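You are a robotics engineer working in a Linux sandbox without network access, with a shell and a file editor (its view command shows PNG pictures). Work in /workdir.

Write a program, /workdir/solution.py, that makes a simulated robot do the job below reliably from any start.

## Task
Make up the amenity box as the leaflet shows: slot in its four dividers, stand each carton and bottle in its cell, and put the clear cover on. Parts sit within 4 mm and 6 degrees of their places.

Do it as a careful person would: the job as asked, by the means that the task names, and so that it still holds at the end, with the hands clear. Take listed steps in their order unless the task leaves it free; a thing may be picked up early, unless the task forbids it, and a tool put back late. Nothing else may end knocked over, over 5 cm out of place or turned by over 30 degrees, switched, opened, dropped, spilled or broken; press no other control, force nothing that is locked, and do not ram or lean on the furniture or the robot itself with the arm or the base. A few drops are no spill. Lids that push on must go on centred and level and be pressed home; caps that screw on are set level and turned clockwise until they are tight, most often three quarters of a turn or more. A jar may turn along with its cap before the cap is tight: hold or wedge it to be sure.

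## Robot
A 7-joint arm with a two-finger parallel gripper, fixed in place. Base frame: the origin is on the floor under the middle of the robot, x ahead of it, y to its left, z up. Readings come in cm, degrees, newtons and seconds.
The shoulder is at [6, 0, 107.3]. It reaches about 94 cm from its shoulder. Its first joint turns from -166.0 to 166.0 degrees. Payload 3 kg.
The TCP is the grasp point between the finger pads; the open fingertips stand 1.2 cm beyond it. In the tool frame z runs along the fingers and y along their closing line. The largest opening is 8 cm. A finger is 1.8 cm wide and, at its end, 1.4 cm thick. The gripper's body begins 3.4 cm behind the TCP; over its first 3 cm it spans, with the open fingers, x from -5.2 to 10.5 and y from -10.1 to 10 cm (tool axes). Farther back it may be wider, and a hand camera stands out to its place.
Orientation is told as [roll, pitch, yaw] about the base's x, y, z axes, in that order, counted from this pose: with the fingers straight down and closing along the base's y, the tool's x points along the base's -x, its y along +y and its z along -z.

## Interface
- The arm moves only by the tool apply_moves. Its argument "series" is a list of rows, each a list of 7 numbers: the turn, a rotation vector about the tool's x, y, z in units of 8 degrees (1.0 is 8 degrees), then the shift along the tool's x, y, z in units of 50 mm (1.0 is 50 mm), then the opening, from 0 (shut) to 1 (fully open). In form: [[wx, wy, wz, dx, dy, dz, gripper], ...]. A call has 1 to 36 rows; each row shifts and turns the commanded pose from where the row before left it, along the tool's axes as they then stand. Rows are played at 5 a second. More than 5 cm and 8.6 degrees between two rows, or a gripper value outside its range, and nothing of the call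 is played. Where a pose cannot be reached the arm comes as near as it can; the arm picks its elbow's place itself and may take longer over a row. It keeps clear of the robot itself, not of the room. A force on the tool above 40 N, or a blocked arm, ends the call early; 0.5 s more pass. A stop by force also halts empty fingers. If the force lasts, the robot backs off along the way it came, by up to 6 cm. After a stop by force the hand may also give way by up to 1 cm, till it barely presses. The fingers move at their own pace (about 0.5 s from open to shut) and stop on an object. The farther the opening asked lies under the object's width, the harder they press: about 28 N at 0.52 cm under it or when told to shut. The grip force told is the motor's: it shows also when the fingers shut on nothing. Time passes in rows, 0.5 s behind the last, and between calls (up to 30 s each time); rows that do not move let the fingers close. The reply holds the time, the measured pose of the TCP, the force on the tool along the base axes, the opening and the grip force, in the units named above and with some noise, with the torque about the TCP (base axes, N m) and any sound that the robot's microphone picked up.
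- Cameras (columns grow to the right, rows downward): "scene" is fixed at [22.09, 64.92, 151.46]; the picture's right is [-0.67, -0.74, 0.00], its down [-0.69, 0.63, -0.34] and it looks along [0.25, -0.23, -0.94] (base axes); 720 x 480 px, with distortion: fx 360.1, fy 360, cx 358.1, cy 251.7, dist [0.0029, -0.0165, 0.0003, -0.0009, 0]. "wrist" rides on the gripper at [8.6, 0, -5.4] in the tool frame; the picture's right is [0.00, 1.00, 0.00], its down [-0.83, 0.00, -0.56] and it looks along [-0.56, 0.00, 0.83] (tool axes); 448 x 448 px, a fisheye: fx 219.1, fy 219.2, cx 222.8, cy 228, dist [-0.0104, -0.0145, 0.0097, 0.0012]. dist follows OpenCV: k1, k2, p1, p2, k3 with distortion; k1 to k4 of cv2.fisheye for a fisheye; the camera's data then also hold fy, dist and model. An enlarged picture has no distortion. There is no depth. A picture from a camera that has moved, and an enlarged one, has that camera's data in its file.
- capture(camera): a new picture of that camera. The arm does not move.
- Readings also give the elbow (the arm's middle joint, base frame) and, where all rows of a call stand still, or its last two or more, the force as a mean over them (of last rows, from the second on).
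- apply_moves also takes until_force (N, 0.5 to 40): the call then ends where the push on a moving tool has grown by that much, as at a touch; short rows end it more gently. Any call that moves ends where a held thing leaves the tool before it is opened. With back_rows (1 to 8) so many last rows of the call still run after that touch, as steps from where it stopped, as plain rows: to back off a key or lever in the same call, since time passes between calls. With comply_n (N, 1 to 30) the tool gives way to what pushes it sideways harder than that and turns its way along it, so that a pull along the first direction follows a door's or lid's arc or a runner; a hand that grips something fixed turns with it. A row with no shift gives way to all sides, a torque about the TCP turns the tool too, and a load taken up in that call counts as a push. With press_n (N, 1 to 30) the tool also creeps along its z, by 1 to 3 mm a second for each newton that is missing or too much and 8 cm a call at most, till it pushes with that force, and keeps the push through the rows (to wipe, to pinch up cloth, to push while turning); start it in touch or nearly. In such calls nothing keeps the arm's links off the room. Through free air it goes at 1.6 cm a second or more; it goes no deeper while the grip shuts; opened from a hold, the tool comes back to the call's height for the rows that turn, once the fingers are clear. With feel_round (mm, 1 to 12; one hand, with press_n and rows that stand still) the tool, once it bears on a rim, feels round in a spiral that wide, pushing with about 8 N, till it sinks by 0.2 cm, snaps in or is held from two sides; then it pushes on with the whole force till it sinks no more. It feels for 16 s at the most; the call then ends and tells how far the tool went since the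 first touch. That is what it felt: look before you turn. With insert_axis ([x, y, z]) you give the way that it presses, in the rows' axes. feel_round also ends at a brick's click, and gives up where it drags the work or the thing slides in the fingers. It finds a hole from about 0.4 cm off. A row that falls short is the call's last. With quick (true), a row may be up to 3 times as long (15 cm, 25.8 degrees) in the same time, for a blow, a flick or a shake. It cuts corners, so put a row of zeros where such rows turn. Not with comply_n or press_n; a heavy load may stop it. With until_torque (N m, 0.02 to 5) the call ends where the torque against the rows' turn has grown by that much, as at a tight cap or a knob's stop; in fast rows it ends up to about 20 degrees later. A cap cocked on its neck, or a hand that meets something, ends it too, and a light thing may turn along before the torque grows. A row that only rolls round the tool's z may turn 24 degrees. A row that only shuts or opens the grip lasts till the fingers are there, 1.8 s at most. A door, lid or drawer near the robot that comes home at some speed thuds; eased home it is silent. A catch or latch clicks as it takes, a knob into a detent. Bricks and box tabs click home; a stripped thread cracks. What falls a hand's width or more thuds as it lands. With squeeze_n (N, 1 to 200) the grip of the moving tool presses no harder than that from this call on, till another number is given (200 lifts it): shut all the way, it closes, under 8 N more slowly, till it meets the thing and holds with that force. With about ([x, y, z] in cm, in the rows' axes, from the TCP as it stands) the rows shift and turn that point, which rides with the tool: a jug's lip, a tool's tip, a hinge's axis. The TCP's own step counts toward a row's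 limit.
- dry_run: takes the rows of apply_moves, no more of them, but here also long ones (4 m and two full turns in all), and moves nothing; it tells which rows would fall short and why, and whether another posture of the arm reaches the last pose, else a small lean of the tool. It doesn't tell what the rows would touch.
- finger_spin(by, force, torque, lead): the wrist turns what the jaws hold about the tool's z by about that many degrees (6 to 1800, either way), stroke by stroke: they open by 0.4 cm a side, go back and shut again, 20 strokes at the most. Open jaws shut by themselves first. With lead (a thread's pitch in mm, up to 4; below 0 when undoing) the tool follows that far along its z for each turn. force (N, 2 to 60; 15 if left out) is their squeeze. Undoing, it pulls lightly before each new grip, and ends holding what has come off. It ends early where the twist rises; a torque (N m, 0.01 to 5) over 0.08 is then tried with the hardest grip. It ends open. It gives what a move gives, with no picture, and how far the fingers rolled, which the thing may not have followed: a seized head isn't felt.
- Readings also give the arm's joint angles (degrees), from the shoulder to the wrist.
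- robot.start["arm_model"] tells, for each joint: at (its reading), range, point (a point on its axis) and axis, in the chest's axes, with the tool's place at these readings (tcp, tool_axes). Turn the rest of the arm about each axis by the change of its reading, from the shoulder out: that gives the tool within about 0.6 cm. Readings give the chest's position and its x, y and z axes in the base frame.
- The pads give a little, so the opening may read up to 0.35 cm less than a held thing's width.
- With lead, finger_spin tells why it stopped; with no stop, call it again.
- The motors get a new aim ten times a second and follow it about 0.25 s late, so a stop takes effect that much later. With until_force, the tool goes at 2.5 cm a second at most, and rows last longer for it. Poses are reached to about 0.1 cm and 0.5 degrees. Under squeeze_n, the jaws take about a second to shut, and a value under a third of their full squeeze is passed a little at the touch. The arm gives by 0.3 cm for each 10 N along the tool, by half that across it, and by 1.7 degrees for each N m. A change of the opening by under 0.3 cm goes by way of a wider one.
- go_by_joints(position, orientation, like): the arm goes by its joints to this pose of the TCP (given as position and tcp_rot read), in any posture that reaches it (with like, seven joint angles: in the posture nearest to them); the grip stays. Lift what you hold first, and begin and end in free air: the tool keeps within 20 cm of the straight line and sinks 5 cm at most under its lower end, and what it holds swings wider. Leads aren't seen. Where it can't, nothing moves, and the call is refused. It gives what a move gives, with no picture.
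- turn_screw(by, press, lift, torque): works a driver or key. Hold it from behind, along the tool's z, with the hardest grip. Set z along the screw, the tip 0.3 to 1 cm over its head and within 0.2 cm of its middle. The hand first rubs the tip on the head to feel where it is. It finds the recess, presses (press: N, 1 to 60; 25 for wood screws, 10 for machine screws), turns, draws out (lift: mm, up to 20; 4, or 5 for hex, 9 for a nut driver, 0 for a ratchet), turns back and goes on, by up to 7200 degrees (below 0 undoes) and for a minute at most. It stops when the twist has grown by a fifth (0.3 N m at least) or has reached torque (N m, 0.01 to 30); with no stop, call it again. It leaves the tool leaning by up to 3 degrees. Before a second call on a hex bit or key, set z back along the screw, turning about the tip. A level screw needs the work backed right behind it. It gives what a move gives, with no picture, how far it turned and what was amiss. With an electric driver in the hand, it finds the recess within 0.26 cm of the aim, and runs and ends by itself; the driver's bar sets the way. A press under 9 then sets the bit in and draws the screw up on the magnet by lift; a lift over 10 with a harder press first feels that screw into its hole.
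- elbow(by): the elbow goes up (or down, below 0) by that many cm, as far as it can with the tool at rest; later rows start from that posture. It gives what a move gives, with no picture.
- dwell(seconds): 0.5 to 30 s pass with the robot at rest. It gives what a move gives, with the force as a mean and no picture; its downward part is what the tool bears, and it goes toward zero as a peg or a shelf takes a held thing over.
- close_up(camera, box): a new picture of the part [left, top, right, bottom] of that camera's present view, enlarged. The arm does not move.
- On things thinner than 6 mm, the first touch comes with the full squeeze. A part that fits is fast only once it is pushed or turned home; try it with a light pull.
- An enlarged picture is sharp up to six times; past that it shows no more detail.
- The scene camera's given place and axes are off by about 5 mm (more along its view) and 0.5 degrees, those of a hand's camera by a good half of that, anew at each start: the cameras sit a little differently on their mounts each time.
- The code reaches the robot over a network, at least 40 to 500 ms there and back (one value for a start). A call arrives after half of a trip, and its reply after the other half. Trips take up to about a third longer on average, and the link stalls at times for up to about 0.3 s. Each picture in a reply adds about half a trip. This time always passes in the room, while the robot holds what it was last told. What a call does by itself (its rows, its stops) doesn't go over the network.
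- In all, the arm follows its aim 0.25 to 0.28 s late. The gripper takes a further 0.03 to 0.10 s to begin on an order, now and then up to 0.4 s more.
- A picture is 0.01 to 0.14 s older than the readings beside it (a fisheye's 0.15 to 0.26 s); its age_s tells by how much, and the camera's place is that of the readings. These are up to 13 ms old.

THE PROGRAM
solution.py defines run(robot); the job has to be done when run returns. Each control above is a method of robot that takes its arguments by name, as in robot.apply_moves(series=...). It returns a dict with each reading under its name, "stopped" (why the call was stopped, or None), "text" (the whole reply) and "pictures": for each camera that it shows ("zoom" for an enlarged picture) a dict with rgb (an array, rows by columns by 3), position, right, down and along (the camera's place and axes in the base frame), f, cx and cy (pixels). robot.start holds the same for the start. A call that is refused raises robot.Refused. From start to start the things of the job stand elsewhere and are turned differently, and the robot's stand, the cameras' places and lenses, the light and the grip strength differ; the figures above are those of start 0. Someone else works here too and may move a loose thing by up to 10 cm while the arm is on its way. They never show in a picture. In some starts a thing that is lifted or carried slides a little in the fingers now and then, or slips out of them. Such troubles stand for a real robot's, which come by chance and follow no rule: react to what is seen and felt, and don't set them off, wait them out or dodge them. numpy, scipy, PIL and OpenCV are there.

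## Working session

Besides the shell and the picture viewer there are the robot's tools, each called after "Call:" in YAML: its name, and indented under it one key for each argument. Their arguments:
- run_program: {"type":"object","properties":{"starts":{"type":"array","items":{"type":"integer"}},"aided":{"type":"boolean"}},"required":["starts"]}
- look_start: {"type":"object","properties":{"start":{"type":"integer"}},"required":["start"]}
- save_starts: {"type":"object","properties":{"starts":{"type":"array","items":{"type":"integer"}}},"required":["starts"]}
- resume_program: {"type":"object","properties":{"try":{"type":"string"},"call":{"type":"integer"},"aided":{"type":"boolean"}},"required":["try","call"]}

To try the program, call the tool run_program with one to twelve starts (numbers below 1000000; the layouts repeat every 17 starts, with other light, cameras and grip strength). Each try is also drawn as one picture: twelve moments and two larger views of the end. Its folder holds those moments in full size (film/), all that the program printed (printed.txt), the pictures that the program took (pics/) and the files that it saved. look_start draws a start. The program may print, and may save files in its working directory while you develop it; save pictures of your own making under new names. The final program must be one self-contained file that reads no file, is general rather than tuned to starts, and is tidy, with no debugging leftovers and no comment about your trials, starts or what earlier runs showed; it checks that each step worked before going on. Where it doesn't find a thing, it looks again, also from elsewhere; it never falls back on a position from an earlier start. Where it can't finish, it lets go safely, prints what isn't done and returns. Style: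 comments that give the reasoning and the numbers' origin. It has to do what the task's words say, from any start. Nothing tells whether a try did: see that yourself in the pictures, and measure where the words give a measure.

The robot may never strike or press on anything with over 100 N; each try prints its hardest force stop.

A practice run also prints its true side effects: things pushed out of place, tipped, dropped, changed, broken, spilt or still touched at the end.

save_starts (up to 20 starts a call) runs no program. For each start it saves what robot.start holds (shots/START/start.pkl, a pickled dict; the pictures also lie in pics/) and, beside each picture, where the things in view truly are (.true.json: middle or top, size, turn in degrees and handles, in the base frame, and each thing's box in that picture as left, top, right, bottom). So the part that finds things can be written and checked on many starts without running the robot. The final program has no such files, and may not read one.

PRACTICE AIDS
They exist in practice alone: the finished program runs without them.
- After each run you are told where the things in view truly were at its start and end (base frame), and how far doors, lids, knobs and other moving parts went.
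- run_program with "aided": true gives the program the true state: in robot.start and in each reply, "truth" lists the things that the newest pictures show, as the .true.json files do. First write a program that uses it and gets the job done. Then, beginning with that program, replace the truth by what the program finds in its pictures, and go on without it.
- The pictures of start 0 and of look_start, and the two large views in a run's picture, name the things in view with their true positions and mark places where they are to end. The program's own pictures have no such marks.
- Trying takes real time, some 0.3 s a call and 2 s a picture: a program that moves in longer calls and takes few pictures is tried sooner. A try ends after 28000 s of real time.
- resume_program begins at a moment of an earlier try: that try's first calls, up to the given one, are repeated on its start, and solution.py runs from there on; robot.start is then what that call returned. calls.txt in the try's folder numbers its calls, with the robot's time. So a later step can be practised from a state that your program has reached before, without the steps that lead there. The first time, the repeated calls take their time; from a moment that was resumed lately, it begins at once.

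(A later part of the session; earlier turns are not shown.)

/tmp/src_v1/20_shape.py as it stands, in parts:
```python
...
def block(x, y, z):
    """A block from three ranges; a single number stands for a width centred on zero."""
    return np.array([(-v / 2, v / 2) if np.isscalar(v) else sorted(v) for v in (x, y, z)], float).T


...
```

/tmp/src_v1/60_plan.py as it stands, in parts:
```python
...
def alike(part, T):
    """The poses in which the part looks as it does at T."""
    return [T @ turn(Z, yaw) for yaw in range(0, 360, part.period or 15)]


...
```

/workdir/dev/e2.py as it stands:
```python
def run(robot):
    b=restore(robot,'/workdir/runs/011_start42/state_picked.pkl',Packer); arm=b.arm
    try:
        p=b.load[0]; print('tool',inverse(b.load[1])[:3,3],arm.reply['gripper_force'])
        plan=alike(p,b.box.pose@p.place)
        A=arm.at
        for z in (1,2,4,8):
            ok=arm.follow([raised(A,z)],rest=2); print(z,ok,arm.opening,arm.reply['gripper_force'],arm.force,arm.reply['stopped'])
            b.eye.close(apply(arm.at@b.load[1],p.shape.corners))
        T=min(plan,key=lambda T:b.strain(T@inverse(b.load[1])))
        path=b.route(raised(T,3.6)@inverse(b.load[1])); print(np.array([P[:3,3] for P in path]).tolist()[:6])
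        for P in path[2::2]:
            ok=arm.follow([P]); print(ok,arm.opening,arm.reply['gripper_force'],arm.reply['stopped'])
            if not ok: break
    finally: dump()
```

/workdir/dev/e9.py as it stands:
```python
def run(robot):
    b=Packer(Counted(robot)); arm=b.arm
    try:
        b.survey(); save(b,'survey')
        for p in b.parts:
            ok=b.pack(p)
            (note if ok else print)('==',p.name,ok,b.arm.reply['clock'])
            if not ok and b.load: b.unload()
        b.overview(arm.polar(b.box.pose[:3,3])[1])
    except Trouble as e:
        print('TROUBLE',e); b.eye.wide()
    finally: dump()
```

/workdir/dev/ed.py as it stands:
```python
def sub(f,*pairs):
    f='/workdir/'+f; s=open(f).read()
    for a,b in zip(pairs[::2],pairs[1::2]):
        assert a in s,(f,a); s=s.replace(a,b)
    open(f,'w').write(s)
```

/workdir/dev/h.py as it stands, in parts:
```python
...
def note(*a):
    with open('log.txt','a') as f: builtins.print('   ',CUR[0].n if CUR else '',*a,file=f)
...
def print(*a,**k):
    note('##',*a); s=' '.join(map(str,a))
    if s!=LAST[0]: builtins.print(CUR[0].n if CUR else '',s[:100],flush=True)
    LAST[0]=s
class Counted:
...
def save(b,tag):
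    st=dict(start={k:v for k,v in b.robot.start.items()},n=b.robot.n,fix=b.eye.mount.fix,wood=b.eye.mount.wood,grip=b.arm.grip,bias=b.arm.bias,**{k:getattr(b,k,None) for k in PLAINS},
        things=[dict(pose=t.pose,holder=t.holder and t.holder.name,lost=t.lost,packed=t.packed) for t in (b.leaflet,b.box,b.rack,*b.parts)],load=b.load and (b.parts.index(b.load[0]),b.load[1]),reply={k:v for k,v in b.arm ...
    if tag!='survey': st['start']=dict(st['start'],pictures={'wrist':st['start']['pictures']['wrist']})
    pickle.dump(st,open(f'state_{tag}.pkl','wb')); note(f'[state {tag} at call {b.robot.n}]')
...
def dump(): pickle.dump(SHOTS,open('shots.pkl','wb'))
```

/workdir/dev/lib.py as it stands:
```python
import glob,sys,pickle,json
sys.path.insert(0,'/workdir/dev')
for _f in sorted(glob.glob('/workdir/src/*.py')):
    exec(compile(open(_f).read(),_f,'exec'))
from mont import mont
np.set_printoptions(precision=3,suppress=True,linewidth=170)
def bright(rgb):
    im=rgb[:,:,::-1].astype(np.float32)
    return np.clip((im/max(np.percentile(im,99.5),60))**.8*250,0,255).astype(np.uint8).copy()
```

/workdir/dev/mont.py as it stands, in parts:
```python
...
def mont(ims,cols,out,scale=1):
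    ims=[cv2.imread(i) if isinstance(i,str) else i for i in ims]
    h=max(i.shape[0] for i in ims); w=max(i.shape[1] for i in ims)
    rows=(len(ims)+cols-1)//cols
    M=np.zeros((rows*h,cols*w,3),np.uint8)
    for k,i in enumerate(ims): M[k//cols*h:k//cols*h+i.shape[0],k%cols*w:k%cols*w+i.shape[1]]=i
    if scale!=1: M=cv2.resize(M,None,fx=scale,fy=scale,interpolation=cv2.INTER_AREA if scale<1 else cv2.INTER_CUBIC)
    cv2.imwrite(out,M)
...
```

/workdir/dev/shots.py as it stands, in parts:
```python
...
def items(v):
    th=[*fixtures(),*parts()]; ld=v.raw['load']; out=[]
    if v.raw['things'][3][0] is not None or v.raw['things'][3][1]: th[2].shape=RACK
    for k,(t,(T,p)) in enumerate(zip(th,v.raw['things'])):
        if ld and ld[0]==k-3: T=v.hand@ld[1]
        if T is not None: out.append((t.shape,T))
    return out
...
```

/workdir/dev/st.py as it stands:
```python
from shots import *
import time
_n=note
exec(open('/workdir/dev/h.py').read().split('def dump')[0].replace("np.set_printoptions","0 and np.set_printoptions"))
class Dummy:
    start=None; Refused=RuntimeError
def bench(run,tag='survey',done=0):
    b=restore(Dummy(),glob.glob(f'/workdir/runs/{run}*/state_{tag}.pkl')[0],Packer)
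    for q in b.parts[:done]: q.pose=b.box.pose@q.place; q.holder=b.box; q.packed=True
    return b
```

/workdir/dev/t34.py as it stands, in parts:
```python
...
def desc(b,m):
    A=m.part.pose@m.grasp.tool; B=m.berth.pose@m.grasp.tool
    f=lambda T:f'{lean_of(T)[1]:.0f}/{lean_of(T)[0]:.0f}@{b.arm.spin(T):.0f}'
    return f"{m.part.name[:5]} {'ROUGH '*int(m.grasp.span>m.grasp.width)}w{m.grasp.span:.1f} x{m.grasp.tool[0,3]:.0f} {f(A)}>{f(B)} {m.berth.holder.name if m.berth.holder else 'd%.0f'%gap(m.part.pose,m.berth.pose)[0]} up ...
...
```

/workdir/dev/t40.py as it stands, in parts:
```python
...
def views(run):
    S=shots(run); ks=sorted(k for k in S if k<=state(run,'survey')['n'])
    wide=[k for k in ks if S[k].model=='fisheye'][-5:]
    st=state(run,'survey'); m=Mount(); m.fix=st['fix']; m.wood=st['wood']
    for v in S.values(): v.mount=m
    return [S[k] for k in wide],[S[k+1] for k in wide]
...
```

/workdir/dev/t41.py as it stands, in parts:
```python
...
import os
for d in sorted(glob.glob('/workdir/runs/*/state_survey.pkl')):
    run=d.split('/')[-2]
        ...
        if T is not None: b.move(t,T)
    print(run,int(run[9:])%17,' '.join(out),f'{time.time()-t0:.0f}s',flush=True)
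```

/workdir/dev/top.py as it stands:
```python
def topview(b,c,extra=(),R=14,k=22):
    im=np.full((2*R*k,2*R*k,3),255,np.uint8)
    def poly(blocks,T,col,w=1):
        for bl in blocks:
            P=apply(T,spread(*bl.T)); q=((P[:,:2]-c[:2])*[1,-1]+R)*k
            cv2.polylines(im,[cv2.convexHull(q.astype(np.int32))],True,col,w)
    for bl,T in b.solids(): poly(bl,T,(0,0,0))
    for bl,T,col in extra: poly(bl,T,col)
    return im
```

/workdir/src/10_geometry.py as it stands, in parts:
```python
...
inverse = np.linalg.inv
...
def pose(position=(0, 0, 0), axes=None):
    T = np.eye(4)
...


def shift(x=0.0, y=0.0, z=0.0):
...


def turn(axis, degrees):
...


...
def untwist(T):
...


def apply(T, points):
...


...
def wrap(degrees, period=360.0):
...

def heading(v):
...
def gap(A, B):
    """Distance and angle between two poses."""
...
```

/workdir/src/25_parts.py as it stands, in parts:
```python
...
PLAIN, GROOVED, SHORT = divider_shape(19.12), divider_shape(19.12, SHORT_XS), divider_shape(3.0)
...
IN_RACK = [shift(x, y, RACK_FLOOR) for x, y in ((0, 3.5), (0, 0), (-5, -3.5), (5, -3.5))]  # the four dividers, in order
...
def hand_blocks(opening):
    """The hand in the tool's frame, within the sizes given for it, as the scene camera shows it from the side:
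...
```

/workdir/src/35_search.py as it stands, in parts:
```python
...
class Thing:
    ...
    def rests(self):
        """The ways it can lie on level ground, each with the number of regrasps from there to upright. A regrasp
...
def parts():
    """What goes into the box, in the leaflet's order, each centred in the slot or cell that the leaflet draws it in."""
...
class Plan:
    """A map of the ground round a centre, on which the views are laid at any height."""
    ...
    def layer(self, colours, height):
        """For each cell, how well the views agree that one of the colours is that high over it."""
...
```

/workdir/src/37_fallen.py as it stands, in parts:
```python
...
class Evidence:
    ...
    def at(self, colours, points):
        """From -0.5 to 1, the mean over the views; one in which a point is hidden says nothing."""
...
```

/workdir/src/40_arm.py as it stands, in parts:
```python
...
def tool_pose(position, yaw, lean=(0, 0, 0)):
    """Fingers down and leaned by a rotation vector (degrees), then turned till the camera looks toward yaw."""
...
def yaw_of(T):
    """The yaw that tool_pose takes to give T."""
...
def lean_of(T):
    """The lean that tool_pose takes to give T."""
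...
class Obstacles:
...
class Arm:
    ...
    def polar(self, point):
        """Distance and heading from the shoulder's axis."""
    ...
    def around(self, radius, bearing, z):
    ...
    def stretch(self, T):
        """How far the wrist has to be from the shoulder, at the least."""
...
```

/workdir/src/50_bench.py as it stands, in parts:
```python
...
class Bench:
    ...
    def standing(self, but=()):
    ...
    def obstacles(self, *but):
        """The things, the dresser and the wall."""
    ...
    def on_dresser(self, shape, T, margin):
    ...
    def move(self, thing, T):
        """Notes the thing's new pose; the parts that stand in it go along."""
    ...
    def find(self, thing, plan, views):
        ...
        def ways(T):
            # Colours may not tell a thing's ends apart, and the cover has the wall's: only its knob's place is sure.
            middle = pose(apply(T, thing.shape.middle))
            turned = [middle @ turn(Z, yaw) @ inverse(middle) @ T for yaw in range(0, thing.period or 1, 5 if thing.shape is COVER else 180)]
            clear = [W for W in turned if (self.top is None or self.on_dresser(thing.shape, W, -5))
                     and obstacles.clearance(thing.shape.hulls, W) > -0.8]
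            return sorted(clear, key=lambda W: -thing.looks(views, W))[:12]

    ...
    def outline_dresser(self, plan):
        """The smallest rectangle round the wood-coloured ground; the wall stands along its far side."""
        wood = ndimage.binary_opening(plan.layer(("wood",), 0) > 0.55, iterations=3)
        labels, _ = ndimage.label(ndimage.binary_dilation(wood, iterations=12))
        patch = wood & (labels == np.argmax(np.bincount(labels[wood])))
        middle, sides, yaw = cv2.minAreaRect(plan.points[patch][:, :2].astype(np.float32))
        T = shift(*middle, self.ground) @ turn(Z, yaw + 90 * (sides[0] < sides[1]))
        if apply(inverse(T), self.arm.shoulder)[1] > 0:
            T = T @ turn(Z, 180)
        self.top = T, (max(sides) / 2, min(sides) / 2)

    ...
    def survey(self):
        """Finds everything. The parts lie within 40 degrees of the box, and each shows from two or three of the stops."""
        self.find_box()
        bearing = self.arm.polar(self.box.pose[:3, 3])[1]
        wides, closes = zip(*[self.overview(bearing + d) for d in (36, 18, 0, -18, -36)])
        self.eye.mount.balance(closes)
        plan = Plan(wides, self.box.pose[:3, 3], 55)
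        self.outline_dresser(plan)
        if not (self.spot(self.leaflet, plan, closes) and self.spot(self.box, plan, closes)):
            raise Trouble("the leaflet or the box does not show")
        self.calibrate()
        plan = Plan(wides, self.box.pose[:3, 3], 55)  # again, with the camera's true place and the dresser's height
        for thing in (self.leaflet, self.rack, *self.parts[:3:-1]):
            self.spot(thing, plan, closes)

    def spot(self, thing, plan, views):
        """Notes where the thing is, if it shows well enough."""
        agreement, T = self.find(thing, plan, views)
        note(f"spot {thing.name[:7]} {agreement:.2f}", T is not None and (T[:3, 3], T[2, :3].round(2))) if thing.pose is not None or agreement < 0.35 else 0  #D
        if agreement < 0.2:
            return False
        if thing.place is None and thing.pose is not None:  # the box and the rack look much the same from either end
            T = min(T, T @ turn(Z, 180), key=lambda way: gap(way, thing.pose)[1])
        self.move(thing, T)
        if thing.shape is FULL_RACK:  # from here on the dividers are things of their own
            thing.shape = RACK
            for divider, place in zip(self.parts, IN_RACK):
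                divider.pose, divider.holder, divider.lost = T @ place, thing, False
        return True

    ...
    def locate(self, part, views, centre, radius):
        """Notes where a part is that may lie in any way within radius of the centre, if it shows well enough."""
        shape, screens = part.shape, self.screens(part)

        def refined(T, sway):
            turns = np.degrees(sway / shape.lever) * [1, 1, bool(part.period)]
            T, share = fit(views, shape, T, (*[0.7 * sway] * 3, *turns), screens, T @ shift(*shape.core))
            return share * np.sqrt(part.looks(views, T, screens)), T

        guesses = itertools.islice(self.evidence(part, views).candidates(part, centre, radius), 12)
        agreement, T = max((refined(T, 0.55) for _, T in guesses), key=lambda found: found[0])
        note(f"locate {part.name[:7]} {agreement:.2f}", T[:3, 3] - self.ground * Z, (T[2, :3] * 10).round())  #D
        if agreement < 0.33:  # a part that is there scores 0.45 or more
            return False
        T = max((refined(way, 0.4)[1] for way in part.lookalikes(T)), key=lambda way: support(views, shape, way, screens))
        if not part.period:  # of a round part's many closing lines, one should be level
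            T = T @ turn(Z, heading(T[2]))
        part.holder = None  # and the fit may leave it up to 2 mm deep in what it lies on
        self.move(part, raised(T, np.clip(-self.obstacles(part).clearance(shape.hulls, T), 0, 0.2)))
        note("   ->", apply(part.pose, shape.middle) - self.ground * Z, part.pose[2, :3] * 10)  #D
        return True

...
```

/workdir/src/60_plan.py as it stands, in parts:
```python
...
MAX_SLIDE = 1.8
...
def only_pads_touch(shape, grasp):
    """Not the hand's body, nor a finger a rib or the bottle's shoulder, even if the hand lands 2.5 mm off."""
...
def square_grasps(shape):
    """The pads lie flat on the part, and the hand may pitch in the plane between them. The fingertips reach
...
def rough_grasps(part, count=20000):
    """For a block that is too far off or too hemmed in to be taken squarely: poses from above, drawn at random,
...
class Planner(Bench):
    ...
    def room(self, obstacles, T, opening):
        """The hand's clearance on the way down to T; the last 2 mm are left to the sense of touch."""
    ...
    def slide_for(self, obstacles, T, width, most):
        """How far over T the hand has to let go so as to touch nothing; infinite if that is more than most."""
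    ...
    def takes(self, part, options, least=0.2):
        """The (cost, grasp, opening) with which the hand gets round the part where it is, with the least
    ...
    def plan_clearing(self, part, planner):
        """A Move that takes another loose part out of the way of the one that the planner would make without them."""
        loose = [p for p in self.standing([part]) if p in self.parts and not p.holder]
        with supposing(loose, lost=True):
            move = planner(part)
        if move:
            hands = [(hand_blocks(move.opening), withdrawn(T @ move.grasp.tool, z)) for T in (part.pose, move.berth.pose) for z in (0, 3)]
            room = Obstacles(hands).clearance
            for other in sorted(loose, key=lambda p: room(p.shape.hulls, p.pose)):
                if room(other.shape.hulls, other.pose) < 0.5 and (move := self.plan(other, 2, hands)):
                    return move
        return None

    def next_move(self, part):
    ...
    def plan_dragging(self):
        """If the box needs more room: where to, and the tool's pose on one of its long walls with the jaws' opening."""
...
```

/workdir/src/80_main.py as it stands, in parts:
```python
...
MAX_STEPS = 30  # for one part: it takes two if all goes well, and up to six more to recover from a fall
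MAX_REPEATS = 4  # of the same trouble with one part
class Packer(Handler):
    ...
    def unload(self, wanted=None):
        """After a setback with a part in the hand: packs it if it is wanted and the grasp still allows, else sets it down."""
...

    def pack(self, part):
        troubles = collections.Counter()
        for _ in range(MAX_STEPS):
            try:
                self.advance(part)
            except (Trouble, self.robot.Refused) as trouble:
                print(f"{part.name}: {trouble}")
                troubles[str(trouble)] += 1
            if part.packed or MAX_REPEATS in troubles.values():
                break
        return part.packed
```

```bash
cd /workdir/dev; sed -i "s/^    T=shift(15.8.*/    T=cov.pose if cov.pose is not None else T/" t40.py; python3 t40.py 027_start59 | head -12; cp a.png b.png;  python3 shots.py 027_start59 3 0.9 7 10 13 -6 -9 -12; python3 -c "
import cv2,numpy as np
a=cv2.imread('a.png');b=cv2.imread('b.png');b=cv2.resize(b,(a.shape[1],b.shape[0]*a.shape[1]//b.shape[1]));cv2.imwrite('a.png',np.vstack([a,b]))"
```

```text
0.57 [22.95  73.602 79.978] 47.0 clear -0.0 False 0.55 [22.802 73.592 79.978]
0.36 [-2.65  40.002 79.978] 26.0 clear 1.0 False 0.00 [-4.146 40.188 79.978]
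0.35 [ 9.75  70.402 79.978] 124.0 clear -0.0 False 0.12 [10.138 71.845 79.978]
0.34 [-1.45  42.002 79.978] 120.0 clear 1.0 False 0.00 [-2.443 42.217 79.978]
0.31 [11.35  71.602 79.978] 163.0 clear -0.0 False 0.11 [11.779 71.856 79.978]
0.31 [11.75  78.402 79.978] 129.0 clear 1.0 False 0.10 [10.772 78.374 79.978]
0.29 [37.35  35.602 79.978] 13.0 clear -1.9 False 0.11 [38.069 35.854 79.978]
0.29 [11.35  68.802 79.978] 129.0 clear -0.0 False 0.11 [11.129 69.984 79.978]
0.28 [13.75  70.802 79.978] 99.0 clear -0.0 False 0.11 [13.874 70.774 79.978]
0.28 [12.95  76.802 79.978] 133.0 clear 1.0 False 0.11 [12.485 77.094 79.978]
0.27 [10.15  76.802 79.978] 163.0 clear 1.0 False 0.11 [ 9.033 76.523 79.978]
0.27 [10.95  73.602 79.978] 47.0 clear 1.0 False 0.11 [ 9.748 74.059 79.978]
```

View /workdir/dev/a.png

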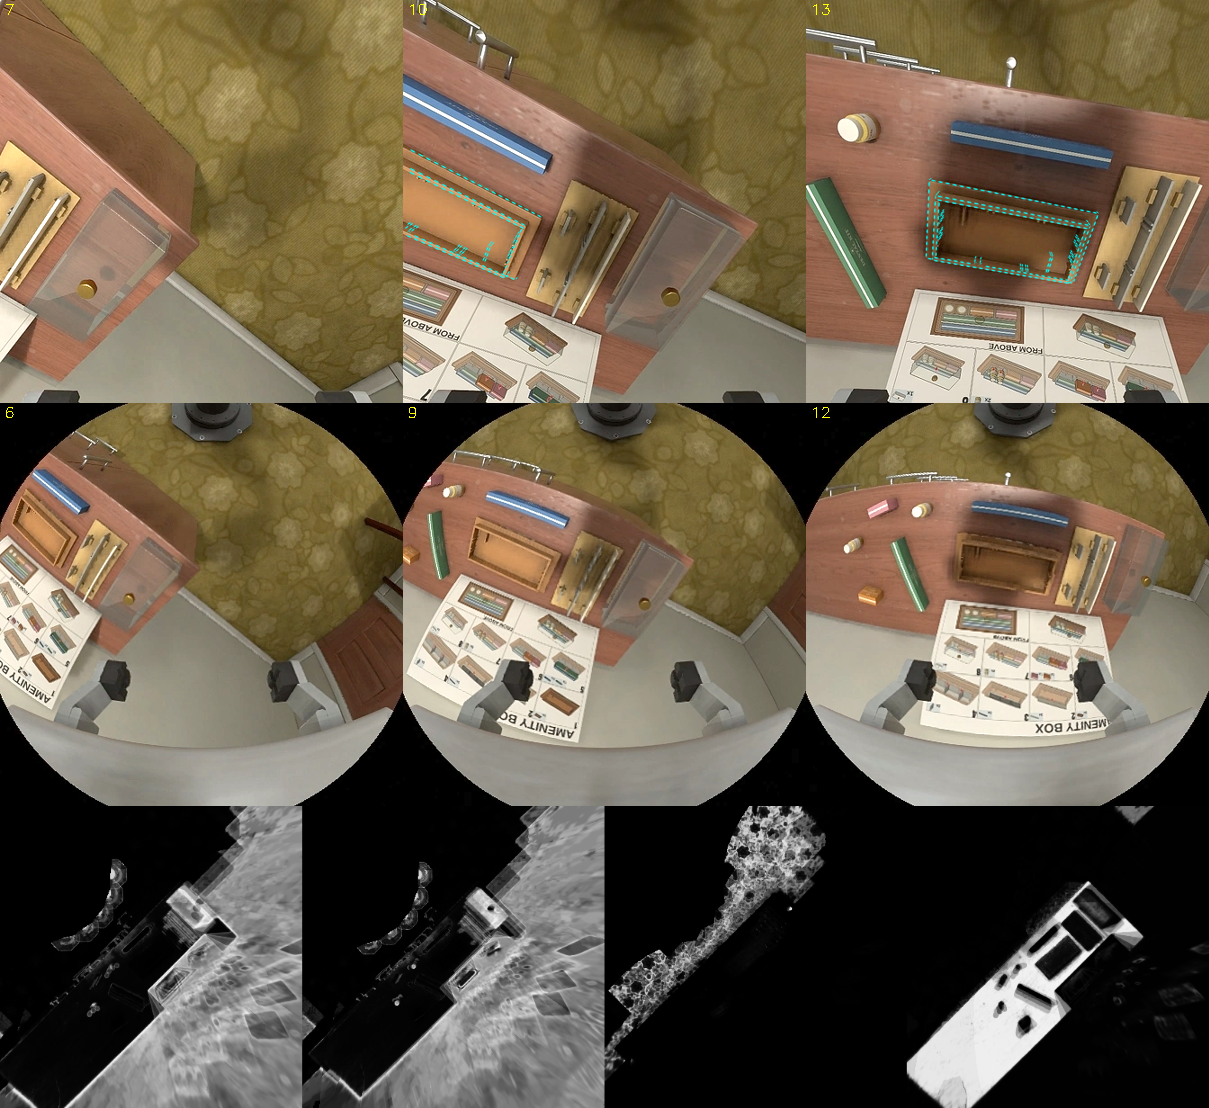

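```bash
cd /workdir/dev; cat > t42.py <<'E'
from t40 import *
import os
ims=[]
for d in sorted(glob.glob('/workdir/runs/02[479]*/state_survey.pkl')):
    run=d.split('/')[-2]
    try: b=bench(run); W,C=views(run)
    except Exception as e: continue
    plan=Plan(W,b.box.pose[:3,3],55); old=b.top
    b.outline_dresser(plan)
    f=lambda top:(np.round(top[1],1).tolist(),(inverse(top[0])@b.leaflet.pose)[:2,3].round(1).tolist(),round(wrap(heading((inverse(top[0])@b.leaflet.pose)[:3,0])),1))
    print(run,f(old),f(b.top))
    im=cv2.cvtColor((np.clip(plan.layer(('wood',),0),0,1)*255).astype(np.uint8),cv2.COLOR_GRAY2BGR)
    T,(l,w)=b.top; P=apply(T,[[l,w,0],[l,-w,0],[-l,-w,0],[-l,w,0]]); q=(P[:,:2]-plan.points[0,0,:2])/plan.CELL
    cv2.polylines(im,[q[:,::-1].astype(np.int32)],True,(0,0,255),1); ims.append(cv2.resize(im,None,fx=.7,fy=.7,interpolation=cv2.INTER_AREA))
mont(ims,4,'/workdir/dev/a.png')
E
cat > /tmp/p1.py <<'E'
import sys; sys.path.insert(0,'/workdir/dev')
from ed import sub
sub('src/50_bench.py','''        wood = ndimage.binary_opening(plan.layer(("wood",), 0) > 0.55, iterations=3)
        labels, _ = ndimage.label(ndimage.binary_dilation(wood, iterations=12))
''','''        strips = plan.layer(("wood",), 0) > 0.55  # where things crowd, only narrow strips join its parts
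        wood = ndimage.binary_opening(strips, iterations=3)
        labels, _ = ndimage.label(ndimage.binary_dilation(strips, iterations=12))
''')
E
python3 /tmp/p1.py; python3 t42.py
```

```text
024_start52 ([67.0, 20.2], [-27.1, 8.9], np.float64(-0.9)) ([67.9, 20.5], [-27.3, 8.5], np.float64(-0.9))
024_start53 ([63.0, 21.8], [-25.5, 8.8], np.float64(0.3)) ([62.9, 21.1], [-25.1, 8.1], np.float64(0.7))
024_start54 ([68.4, 20.5], [-30.8, 8.8], np.float64(0.7)) ([68.2, 20.6], [-30.6, 8.8], np.float64(0.7))
024_start55 ([69.0, 20.8], [-30.9, 8.4], np.float64(0.4)) ([68.9, 20.9], [-29.9, 8.6], np.float64(0.2))
024_start56 ([68.6, 20.2], [-28.7, 7.9], np.float64(1.7)) ([69.3, 20.5], [-28.7, 7.8], np.float64(1.7))
024_start57 ([69.0, 21.0], [-30.0, 9.2], np.float64(1.2)) ([68.7, 20.9], [-29.2, 9.0], np.float64(1.0))
027_start58 ([69.5, 20.7], [-30.1, 7.5], np.float64(-1.7)) ([69.2, 20.6], [-29.7, 7.8], np.float64(-2.0))
027_start59 ([62.1, 20.4], [-43.7, 8.1], np.float64(-0.1)) ([68.9, 20.5], [-37.1, 8.0], np.float64(-0.1))
027_start60 ([68.7, 20.3], [-31.3, 9.0], np.float64(0.9)) ([69.3, 20.5], [-31.0, 9.0], np.float64(0.6))
027_start62 ([68.2, 20.2], [-27.9, 7.8], np.float64(0.0)) ([68.4, 20.5], [-28.3, 7.8], np.float64(0.0))
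027_start63 ([69.2, 20.5], [-29.0, 7.5], np.float64(0.4)) ([68.9, 20.5], [-28.5, 7.7], np.float64(0.1))
027_start64 ([69.2, 20.4], [-33.9, 8.3], np.float64(2.6)) ([69.3, 20.5], [-33.8, 7.8], np.float64(2.7))
027_start65 ([69.0, 20.4], [-31.0, 7.4], np.float64(0.1)) ([69.2, 20.6], [-31.2, 7.5], np.float64(0.4))
027_start66 ([69.0, 20.6], [-32.8, 8.0], np.float64(1.2)) ([69.0, 20.6], [-32.0, 7.9], np.float64(1.0))
029_start67 ([68.9, 20.4], [-28.6, 8.0], np.float64(-0.2)) ([69.3, 20.5], [-28.9, 7.8], np.float64(0.1))
029_start71 ([68.6, 20.3], [-31.6, 9.2], np.float64(0.9)) ([69.3, 20.5], [-31.7, 8.9], np.float64(0.8))
```

View /workdir/dev/a.png

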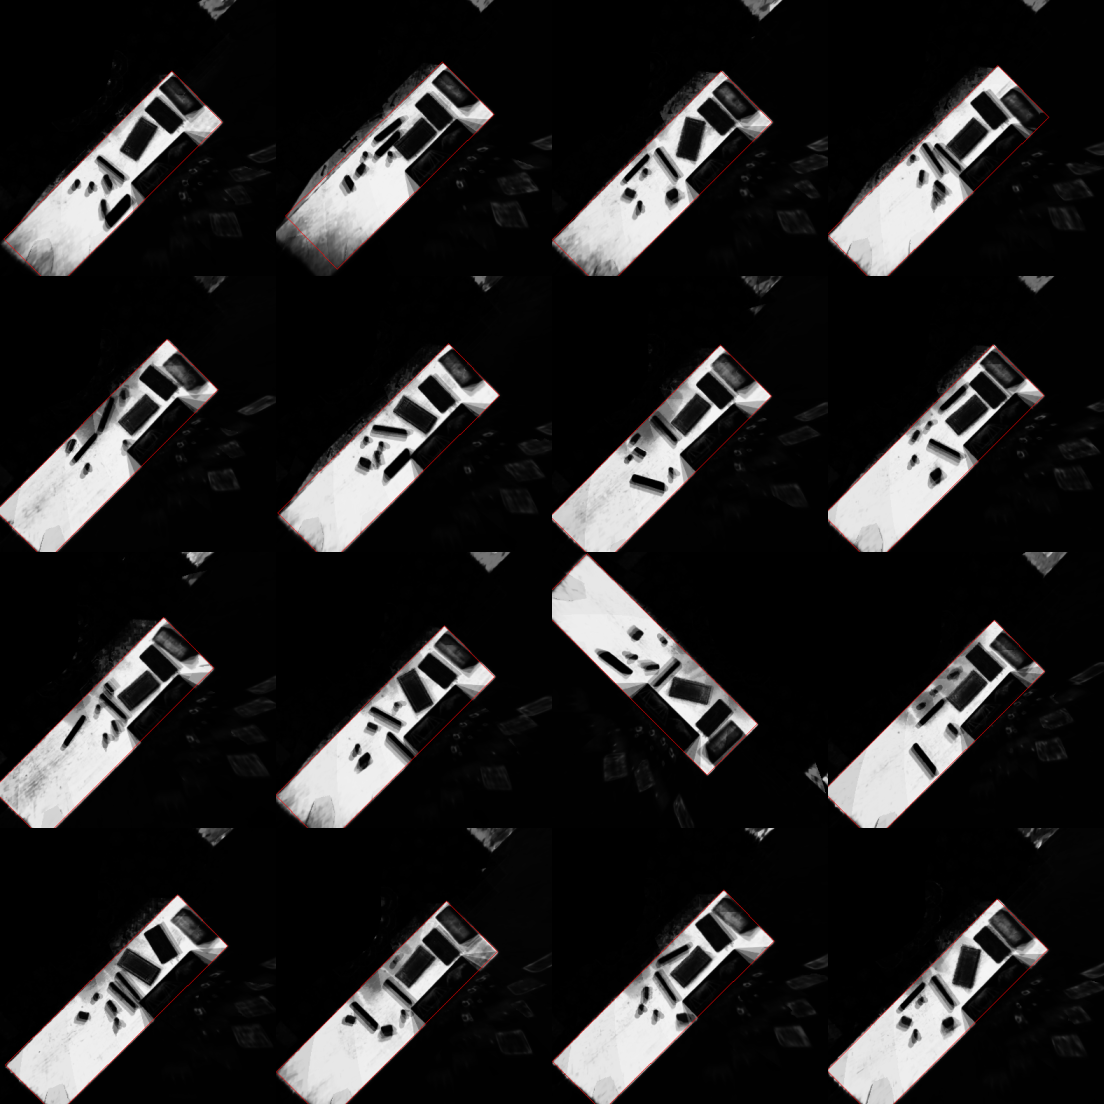

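```bash
cd /workdir; cat > /tmp/p1.py <<'E'
import sys; sys.path.insert(0,'/workdir/dev')
from ed import sub
sub('src/50_bench.py',
'self.on_dresser(thing.shape, W, -5))','self.on_dresser(thing.shape, W, (-20, -5)))',
'''        for thing in (self.leaflet, self.rack, *self.parts[:3:-1]):
''','''        self.outline_dresser(plan)
        for thing in (self.leaflet, self.rack, *self.parts[:3:-1]):
''',
'''        if agreement < 0.2:
            return False
''','''        if agreement < 0.29:  # a thing that is there scores 0.4 or more, unless it is half hidden
            return False
''',
'''        note("   ->", apply(part.pose, shape.middle) - self.ground * Z, part.pose[2, :3] * 10)  #D
''','''        for place in part.alike(self.box.pose @ part.place):
            if np.abs(apply(place, shape.corners) - apply(T, shape.corners)).max() < 0.4:  # it fell right into its place
                part.pose, part.holder = place, self.box
        note("   ->", apply(part.pose, shape.middle) - self.ground * Z, part.pose[2, :3] * 10)  #D
''')
sub('src/60_plan.py',
'''        loose = [p for p in self.standing([part]) if p in self.parts and not p.holder]
''','''        near = Obstacles([(part.shape.hulls, part.pose)]).clearance
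        loose = [p for p in self.standing([part]) if p in self.parts and p.holder is not self.box and near(p.shape.hulls, p.pose, 12) < 12]
''',
'''                if room(other.shape.hulls, other.pose) < 0.5 and (move := self.plan(other, 2, hands)):
                    return move
''','''                if room(other.shape.hulls, other.pose) < 0.5:
                    # The only other slot that takes the grooved divider is its own.
                    if move := self.plan(other, 0) if other.shape is GROOVED else self.plan(other, 2, hands):
                        return move
''')
s=open('src/80_main.py').read()
i=s.index('    def pack(self, part):')
s=s[:i]+'''    def attempt(self, step, *arguments):
        """Takes the step. Returns what went wrong, if anything did."""
        try:
            step(*arguments)
        except (Trouble, self.robot.Refused) as trouble:
            print(f"Setback: {trouble}")
            return str(trouble)
        return None

    def pack(self, part):
        troubles = collections.Counter()
        for _ in range(MAX_STEPS):
            troubles.update(filter(None, [self.attempt(self.advance, part)]))
            if part.packed or MAX_REPEATS in troubles.values():
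                break
        note("==", part.name, part.packed, self.arm.reply["clock"])  #D
        return part.packed

    def prepare(self):
        """Finds every thing, as the hand has to steer clear of them all."""
        if all(self.attempt(self.survey) for _ in range(3)):
            return False
        save(self, "survey")  #D
        for thing in (self.rack, *self.parts[len(IN_RACK):]):
            for _ in range(2):
                if thing.lost:
                    self.attempt(self.search, thing)
        return True

    def work(self):
        dividers, contents, cover = self.parts[:len(IN_RACK)], self.parts[len(IN_RACK):-1], self.parts[-1]
        if not (self.prepare() and all(map(self.pack, dividers))):
            return
        for part in contents:
            if not self.pack(part):  # the others can still go in, once it is known what is in their way
                if self.load and self.attempt(self.unload):
                    return
                if part.lost:
                    self.attempt(self.search, part)
        if all(part.packed for part in contents):
            self.pack(cover)

    def finish(self):
        """Sets down whatever is still held, and draws the hand back clear of everything."""
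        for _ in range(2):
            if self.load:
                self.attempt(self.unload)
        if not self.load:
            self.arm.grip = 1.0
        bearing = self.arm.polar(self.arm.at[:3, 3])[1]
        self.attempt(self.go, tool_pose(self.arm.around(50, bearing, self.ground + 25), bearing))


def run(robot):
    packer = Packer(robot)
    packer.work()
    packer.finish()
    undone = [part.name for part in packer.parts if not part.packed]
    print(f"Not in place: {', '.join(undone)}." if undone else "The box is made up.")
'''
open('src/80_main.py','w').write(s)
open('dev/e9.py','w').write('''_run=run
def run(robot):
    try: _run(Counted(robot))
    finally: dump()
''')
s=open('dev/e13.py').read()
s=s.replace("        b.survey(); save(b,'survey')\n","        b.prepare()\n").replace("""            (note if ok else print)('==',p.name,ok,b.arm.reply['clock'])
            if not ok and b.load: b.unload()
""","""            if not ok:
                print('FAILED',p.name)
                if b.load: b.unload()
                if p.lost: b.attempt(b.search,p)
""")
open('dev/e13.py','w').write(s)
E
python3 /tmp/p1.py; grep -n "thing.pose is not None or agreement" src/50_bench.py; cat dev/t24.py
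```

```text
239:        note(f"spot {thing.name[:7]} {agreement:.2f}", T is not None and (T[:3, 3], T[2, :3].round(2))) if thing.pose is not None or agreement < 0.35 else 0  #D
from t15 import *
from lay import truths
class F2:
    def __init__(s,n): s.start=pickle.load(open(f'/workdir/shots/{n}/start.pkl','rb'))
def tbench(n,cls=None):
    b=(cls or Planner)(F2(n)); L=truths(n); by=lambda k:[t for t in L if t['name']==k]
    b.box.pose=fr(by('amenity box')[0]); b.rack.shape=RACK; b.rack.pose=fr(by('grooved long divider')[0]); b.rack.pose[2,3]=80
    sh=np.mean([t['centre'] for t in by('short divider')],0)
    b.rack.pose=pose(b.rack.pose[:3,3])@turn(Z,heading(sh-b.rack.pose[:3,3])+90)
    sg=np.sign(b.box.pose[1,3])
    b.leaflet.pose=(fr(by('leaflet')[0])@shift(y=-7.25) if by('leaflet') else pose(b.box.pose[:3,3])@turn(Z,-45 if sg>0 else -135)@shift(y=15))@b.leaflet.upright
    for p,T in zip(b.parts,IN_RACK): p.pose,p.holder=b.rack.pose@T,b.rack
    for k,(nm,i) in zip(range(4,11),[('dental kit carton',0),('dental kit carton',1),('shower cap carton',0),('sewing kit carton',0),('lotion bottle',0),('lotion bottle',1),('clear cover',0)]): b.parts[k].pose=fr(by(nm)[i])
    sg=np.sign(b.box.pose[1,3]); R=turn(Z,-45 if sg>0 else -135)
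    pts=np.concatenate([apply(inverse(R)@t.pose,t.shape.corners) for t in (b.box,b.rack,*b.parts)])
    front=pts[:,1].min()-2.0; b.top=R@shift(pts[:,0].mean(),front+20.5,80),(69,20.5); return b
def desc(b,p,r):
    g,o,T=r; A=p.pose@g.tool; B=T@g.tool; sl=b.slide_for(b.obstacles(p),B,g.width,MAX_SLIDE)
    return f'{p.name[:6]} x{g.tool[0,3]:.0f} p{yaw_and_lean(A)[1][1]:.0f} o{o-g.span:.1f}{f" ROLL{gap(g.tool,g.approach)[1]:.0f}"*int(g.span>g.width+.01)} d{sl:.1f}{" W"*int(g.width>3)}'.replace(' x0','').replace(' x-0','').replace(' p0','').replace(' p-0','').replace(' o1.8','').replace(' d0.0','')
if __name__=='__main__':
  for s in map(int,sys.argv[1:]):
    try: b=setup(s) if s>30 else tbench(s)
    except IndexError: print(s,'incomplete'); continue
    t0=time.time(); out=[]
    for t in (b.leaflet,b.box,b.rack,*b.parts): t.lost=False
    T=b.roomier_box()
    if T is not None: out.append(f'ROOM {(untwist(inverse(b.box.pose)@T)*[1,1,1,1,1,57.3])[[0,1,5]].round(1)}'); b.box.pose=T
    for p in b.parts:
        r=b.plan_packing(p)
        for _ in range(4):
            if r: break
            q,r=p,b.plan_parking(p)
            if not r: q,r=b.plan_clearing(p) or (p,None)
            if not r: break
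            out.append(f'PARK({gap(q.pose,r[2])[0]:.0f}) '+desc(b,q,r)); q.pose=r[2]; r=b.plan_packing(p)
        out.append(desc(b,p,r) if r else p.name[:6]+f' NONE r{b.arm.polar(p.pose[:3,3])[0]:.0f} a{wrap(heading(p.pose[:3,0])-b.arm.polar(p.pose[:3,3])[1],180):.0f}')
        p.pose=b.box.pose@p.place; p.holder=b.box; p.packed=True
    print(s,s%17,round(time.time()-t0,1),'; '.join(out),flush=True)
```

```bash
cd /workdir/dev; cat > t43.py <<'E'
# offline nominal planning on recorded surveys
from t40 import *
import st,os
st.note=lib.note=lambda *a:0
def desc(b,m):
    A=m.part.pose@m.grasp.tool; B=m.berth.pose@m.grasp.tool
    f=lambda T:(f'{lean_of(T)[1]:.0f}'+(f'/{lean_of(T)[0]:.0f}' if abs(lean_of(T)[0])>1 else '')).replace('-0','0')
    sl=b.slide_for(b.obstacles(m.part),B,m.grasp.span,MAX_SLIDE)
    s=f"{m.part.name[:2]}{' ROUGH'*int(m.grasp.span>m.grasp.width)}{' W'*int(m.grasp.width>3)} x{m.grasp.tool[0,3]:.0f} {f(A)}>{f(B)} o{m.opening-m.grasp.span:.1f} d{sl:.1f}"+('' if m.berth.holder is b.box else f" PARK {m.berth.holder.name if m.berth.holder else '%.0f'%gap(m.part.pose,m.berth.pose)[0]}{'xy '[np.abs(m.berth.pose[2,:3]).argmax()]}")
    return s.replace(' x0','').replace(' x-0','').replace(' 0>0','').replace(' o1.8','').replace(' d0.0','')
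def solve(b,p,out):
    for _ in range(7):
        if pl:=b.plan_dragging():
            out.append(f'DRAG {(untwist(inverse(b.box.pose)@pl[0])*[1,1,1,1,1,57.3])[[0,1,5]].round(1).tolist()}'); b.move(b.box,pl[0])
        if p.holder is b.box: break
        try: m=b.next_move(p)
        except Trouble: out.append(p.name[:2]+' NONE'); break
        out.append(desc(b,m)); q=m.part; q.pose=m.berth.pose; q.holder=m.berth.holder
        if m.grasp.span>m.grasp.width and not m.berth.holder:
            r=max([r for _,r in q.rests() if np.ptp(apply(r,q.shape.corners)[:,1])>1],key=lambda r:r[2,:3]@q.pose[2,:3]); c=apply(q.pose,q.shape.core); A=q.pose[:3,:3]@r[:3,:3].T
            q.pose=shift(*c[:2],b.ground)@turn(Z,heading(A[:,0]))@r
        if p.holder is b.box: break
    p.pose,p.holder,p.packed,p.lost=b.box.pose@p.place,b.box,True,False
def full(run):
    b=bench(run); W,C=views(run); plan=Plan(W,b.box.pose[:3,3],55); b.outline_dresser(plan)
    if b.parts[-1].pose is None: b.spot(b.parts[-1],plan,C)
    return b
if __name__=='__main__':
  for d in sorted(glob.glob('/workdir/runs/*/state_survey.pkl')):
    run=d.split('/')[-2]
    if not any(a in run for a in sys.argv[1:]): continue
    try: b=full(run)
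    except Exception as e: print(run,'skip',repr(e)[:50]); continue
    out=[]; t0=time.time()
    for p in b.parts: solve(b,p,out)
    print(run[9:],int(run[9:])%17,f'{time.time()-t0:.0f}s','; '.join(o for o in out if len(o)>2),flush=True)
E
timeout 570 python3 t43.py 024 027 029_start67
```

```text
52 1 22s pl x3; se PARK 10 ; bl NONE; gr d1.6; sh x-2 -20>-20 d1.3; se d1.1
53 2 14s DRAG [0.0, -2.5, 5.0]; bl d0.4; gr d1.6; sh d1.1; se d1.1
54 3 7s pl x-6; bl d0.9; gr x-2 d1.2; sh d1.1; se W -10>-10 d1.8; co -10>-10
55 4 6s bl d0.9; gr d1.6; sh d1.1; se x-2 -10>-10 d1.2; ri -30>-30; co 45>45
56 5 11s DRAG [-0.0, -2.5, 0.0]; bl d0.9; gr d1.6; sh d1.1; se d1.1; co -10>-10
57 6 13s bl d0.9; gr ROUGH x2 6/-13>6/-13 PARK 30 ; gr d1.6; sh d1.1; se d1.1; co -10>-10
58 7 8s pl x3; bl d0.9; gr d1.6; sh d1.1; se d1.1; co -10>-10
59 8 10s DRAG [-0.0, -1.0, 0.0]; pl x2; bl d0.9; gr d1.6; sh d1.1; se W -20>-20 PARK 11 ; se d1.1
60 9 8s DRAG [0.0, -2.0, -0.0]; pl x-8 o0.7; gr x-2; ri -10>-10; bl d0.9; gr d1.6; sh d1.1; se d1.1; co -20>-20
62 11 8s pl x-4; bl x-3 -10>-10 d1.1; gr d1.6; sh d1.1; se x2 -30>-30 d1.5
63 12 12s bl d0.9; gr ROUGH x6 24/-6>24/-6 PARK 37 ; gr d1.6; sh d1.1; se d1.1
64 13 9s DRAG [-0.0, -0.5, 0.0]; bl d0.9; gr d1.6; sh d1.1; se x-2 d1.1
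65 14 8s bl d0.4; gr d1.6; sh d1.1; se d1.1; ri -10>-10; co -20>-20
66 15 9s pl x2; bl d0.9; gr d1.6; sh d1.1; se d1.1
67 16 13s pl x-6; bl d0.9; gr d1.6; sh ROUGH x-2 -29/-8>-29/-8 PARK 12 ; sh d1.1; se d1.1; co -10>-10
```

```bash
cd /workdir/dev; cat > t44.py <<'E'
from t43 import *
from top import *
import top; vars(top).update({k:v for k,v in globals().items() if k!='__name__'})
ims=[]
for a in sys.argv[1:]:
    run,k=a.split(':'); k=int(k); b=full(glob.glob(f'/workdir/runs/*start{run}/state_survey.pkl')[-1].split('/')[-2])
    for q in b.parts[:k]: q.pose=b.box.pose@q.place; q.holder=b.box; q.packed=True
    p=b.parts[k]; t0=time.time()
    R=rough_grasps(p); tk=b.takes(p,R,0.1); tk2=[t for t in tk if only_pads_touch(p.shape,t[1])]
    print(a,'polar',np.round(b.arm.polar(p.pose[:3,3])),'rel',round(wrap(heading(p.pose[:3,0])-b.arm.polar(p.pose[:3,3])[1],180)),'square',len(b.takes(p,square_grasps(p.shape))),'rough',len(R),len(tk),len(tk2),f'{time.time()-t0:.1f}s')
    for c,g,o in tk2[:3]: print(f'   {c:.1f} own {g.cost:.1f} span {g.span:.1f} o {o:.1f}',g.tool[:3,3].round(1),lean_of(p.pose@g.tool).round(),'yaw',wrap(yaw_of(g.tool),180).round(),'stretch',b.arm.stretch(p.pose@g.tool).round(1))
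    ex=[(p.shape.hulls,p.pose,(0,0,255))]+[(hand_blocks(o),p.pose@g.tool,(255,0,0)) for c,g,o in tk2[:1]]
    ex.append((np.array([block(2*b.top[1][0],2*b.top[1][1],1)]),b.top[0],(0,160,0)))
    ims.append(topview(b,p.pose[:3,3],ex,R=22,k=9))
mont(ims,4,'/workdir/dev/a.png')
E
python3 t44.py 52:4 57:5 63:5 67:6
```

```text
52:4 polar [91. 24.] rel -67 square 0 rough 11407 1 0 2.9s
57:5 polar [85. 32.] rel -77 square 0 rough 11441 123 44 5.0s
   6.3 own 3.6 span 2.5 o 4.3 [0.9 0.1 3.1] [-16.  -0.   0.] yaw -0.0 stretch 71.0
   6.5 own 4.2 span 2.5 o 4.3 [2.4 0.1 3.2] [-16.   7.   0.] yaw -0.0 stretch 70.1
   6.6 own 4.5 span 2.5 o 4.3 [4.3 0.1 3.1] [-15.  -0.   0.] yaw -3.0 stretch 70.5
63:5 polar [ 88. -72.] rel -55 square 0 rough 11296 45 16 2.6s
   7.0 own 5.5 span 2.1 o 3.9 [8.4 0.1 4.1] [-8. 13.  0.] yaw -0.0 stretch 70.5
   8.6 own 5.7 span 2.4 o 4.2 [-0.7  0.2  4.1] [-18.  26.   0.] yaw 6.0 stretch 70.9
   9.3 own 6.2 span 2.7 o 4.5 [-1.3  0.3  3.7] [ 27. -21.   0.] yaw -0.0 stretch 70.6
67:6 polar [86. 39.] rel 60 square 0 rough 17573 47 23 6.8s
   5.8 own 1.7 span 2.7 o 4.5 [-1.6  0.   3.4] [ -5. -34.   0.] yaw 0.0 stretch 70.6
   6.7 own 3.7 span 2.6 o 4.4 [-2.5  0.1  4.7] [ -6. -25.   0.] yaw 0.0 stretch 70.8
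   6.9 own 4.2 span 3.1 o 4.9 [-0.8  0.1  3.9] [-18. -15.   0.] yaw 0.0 stretch 69.7
```

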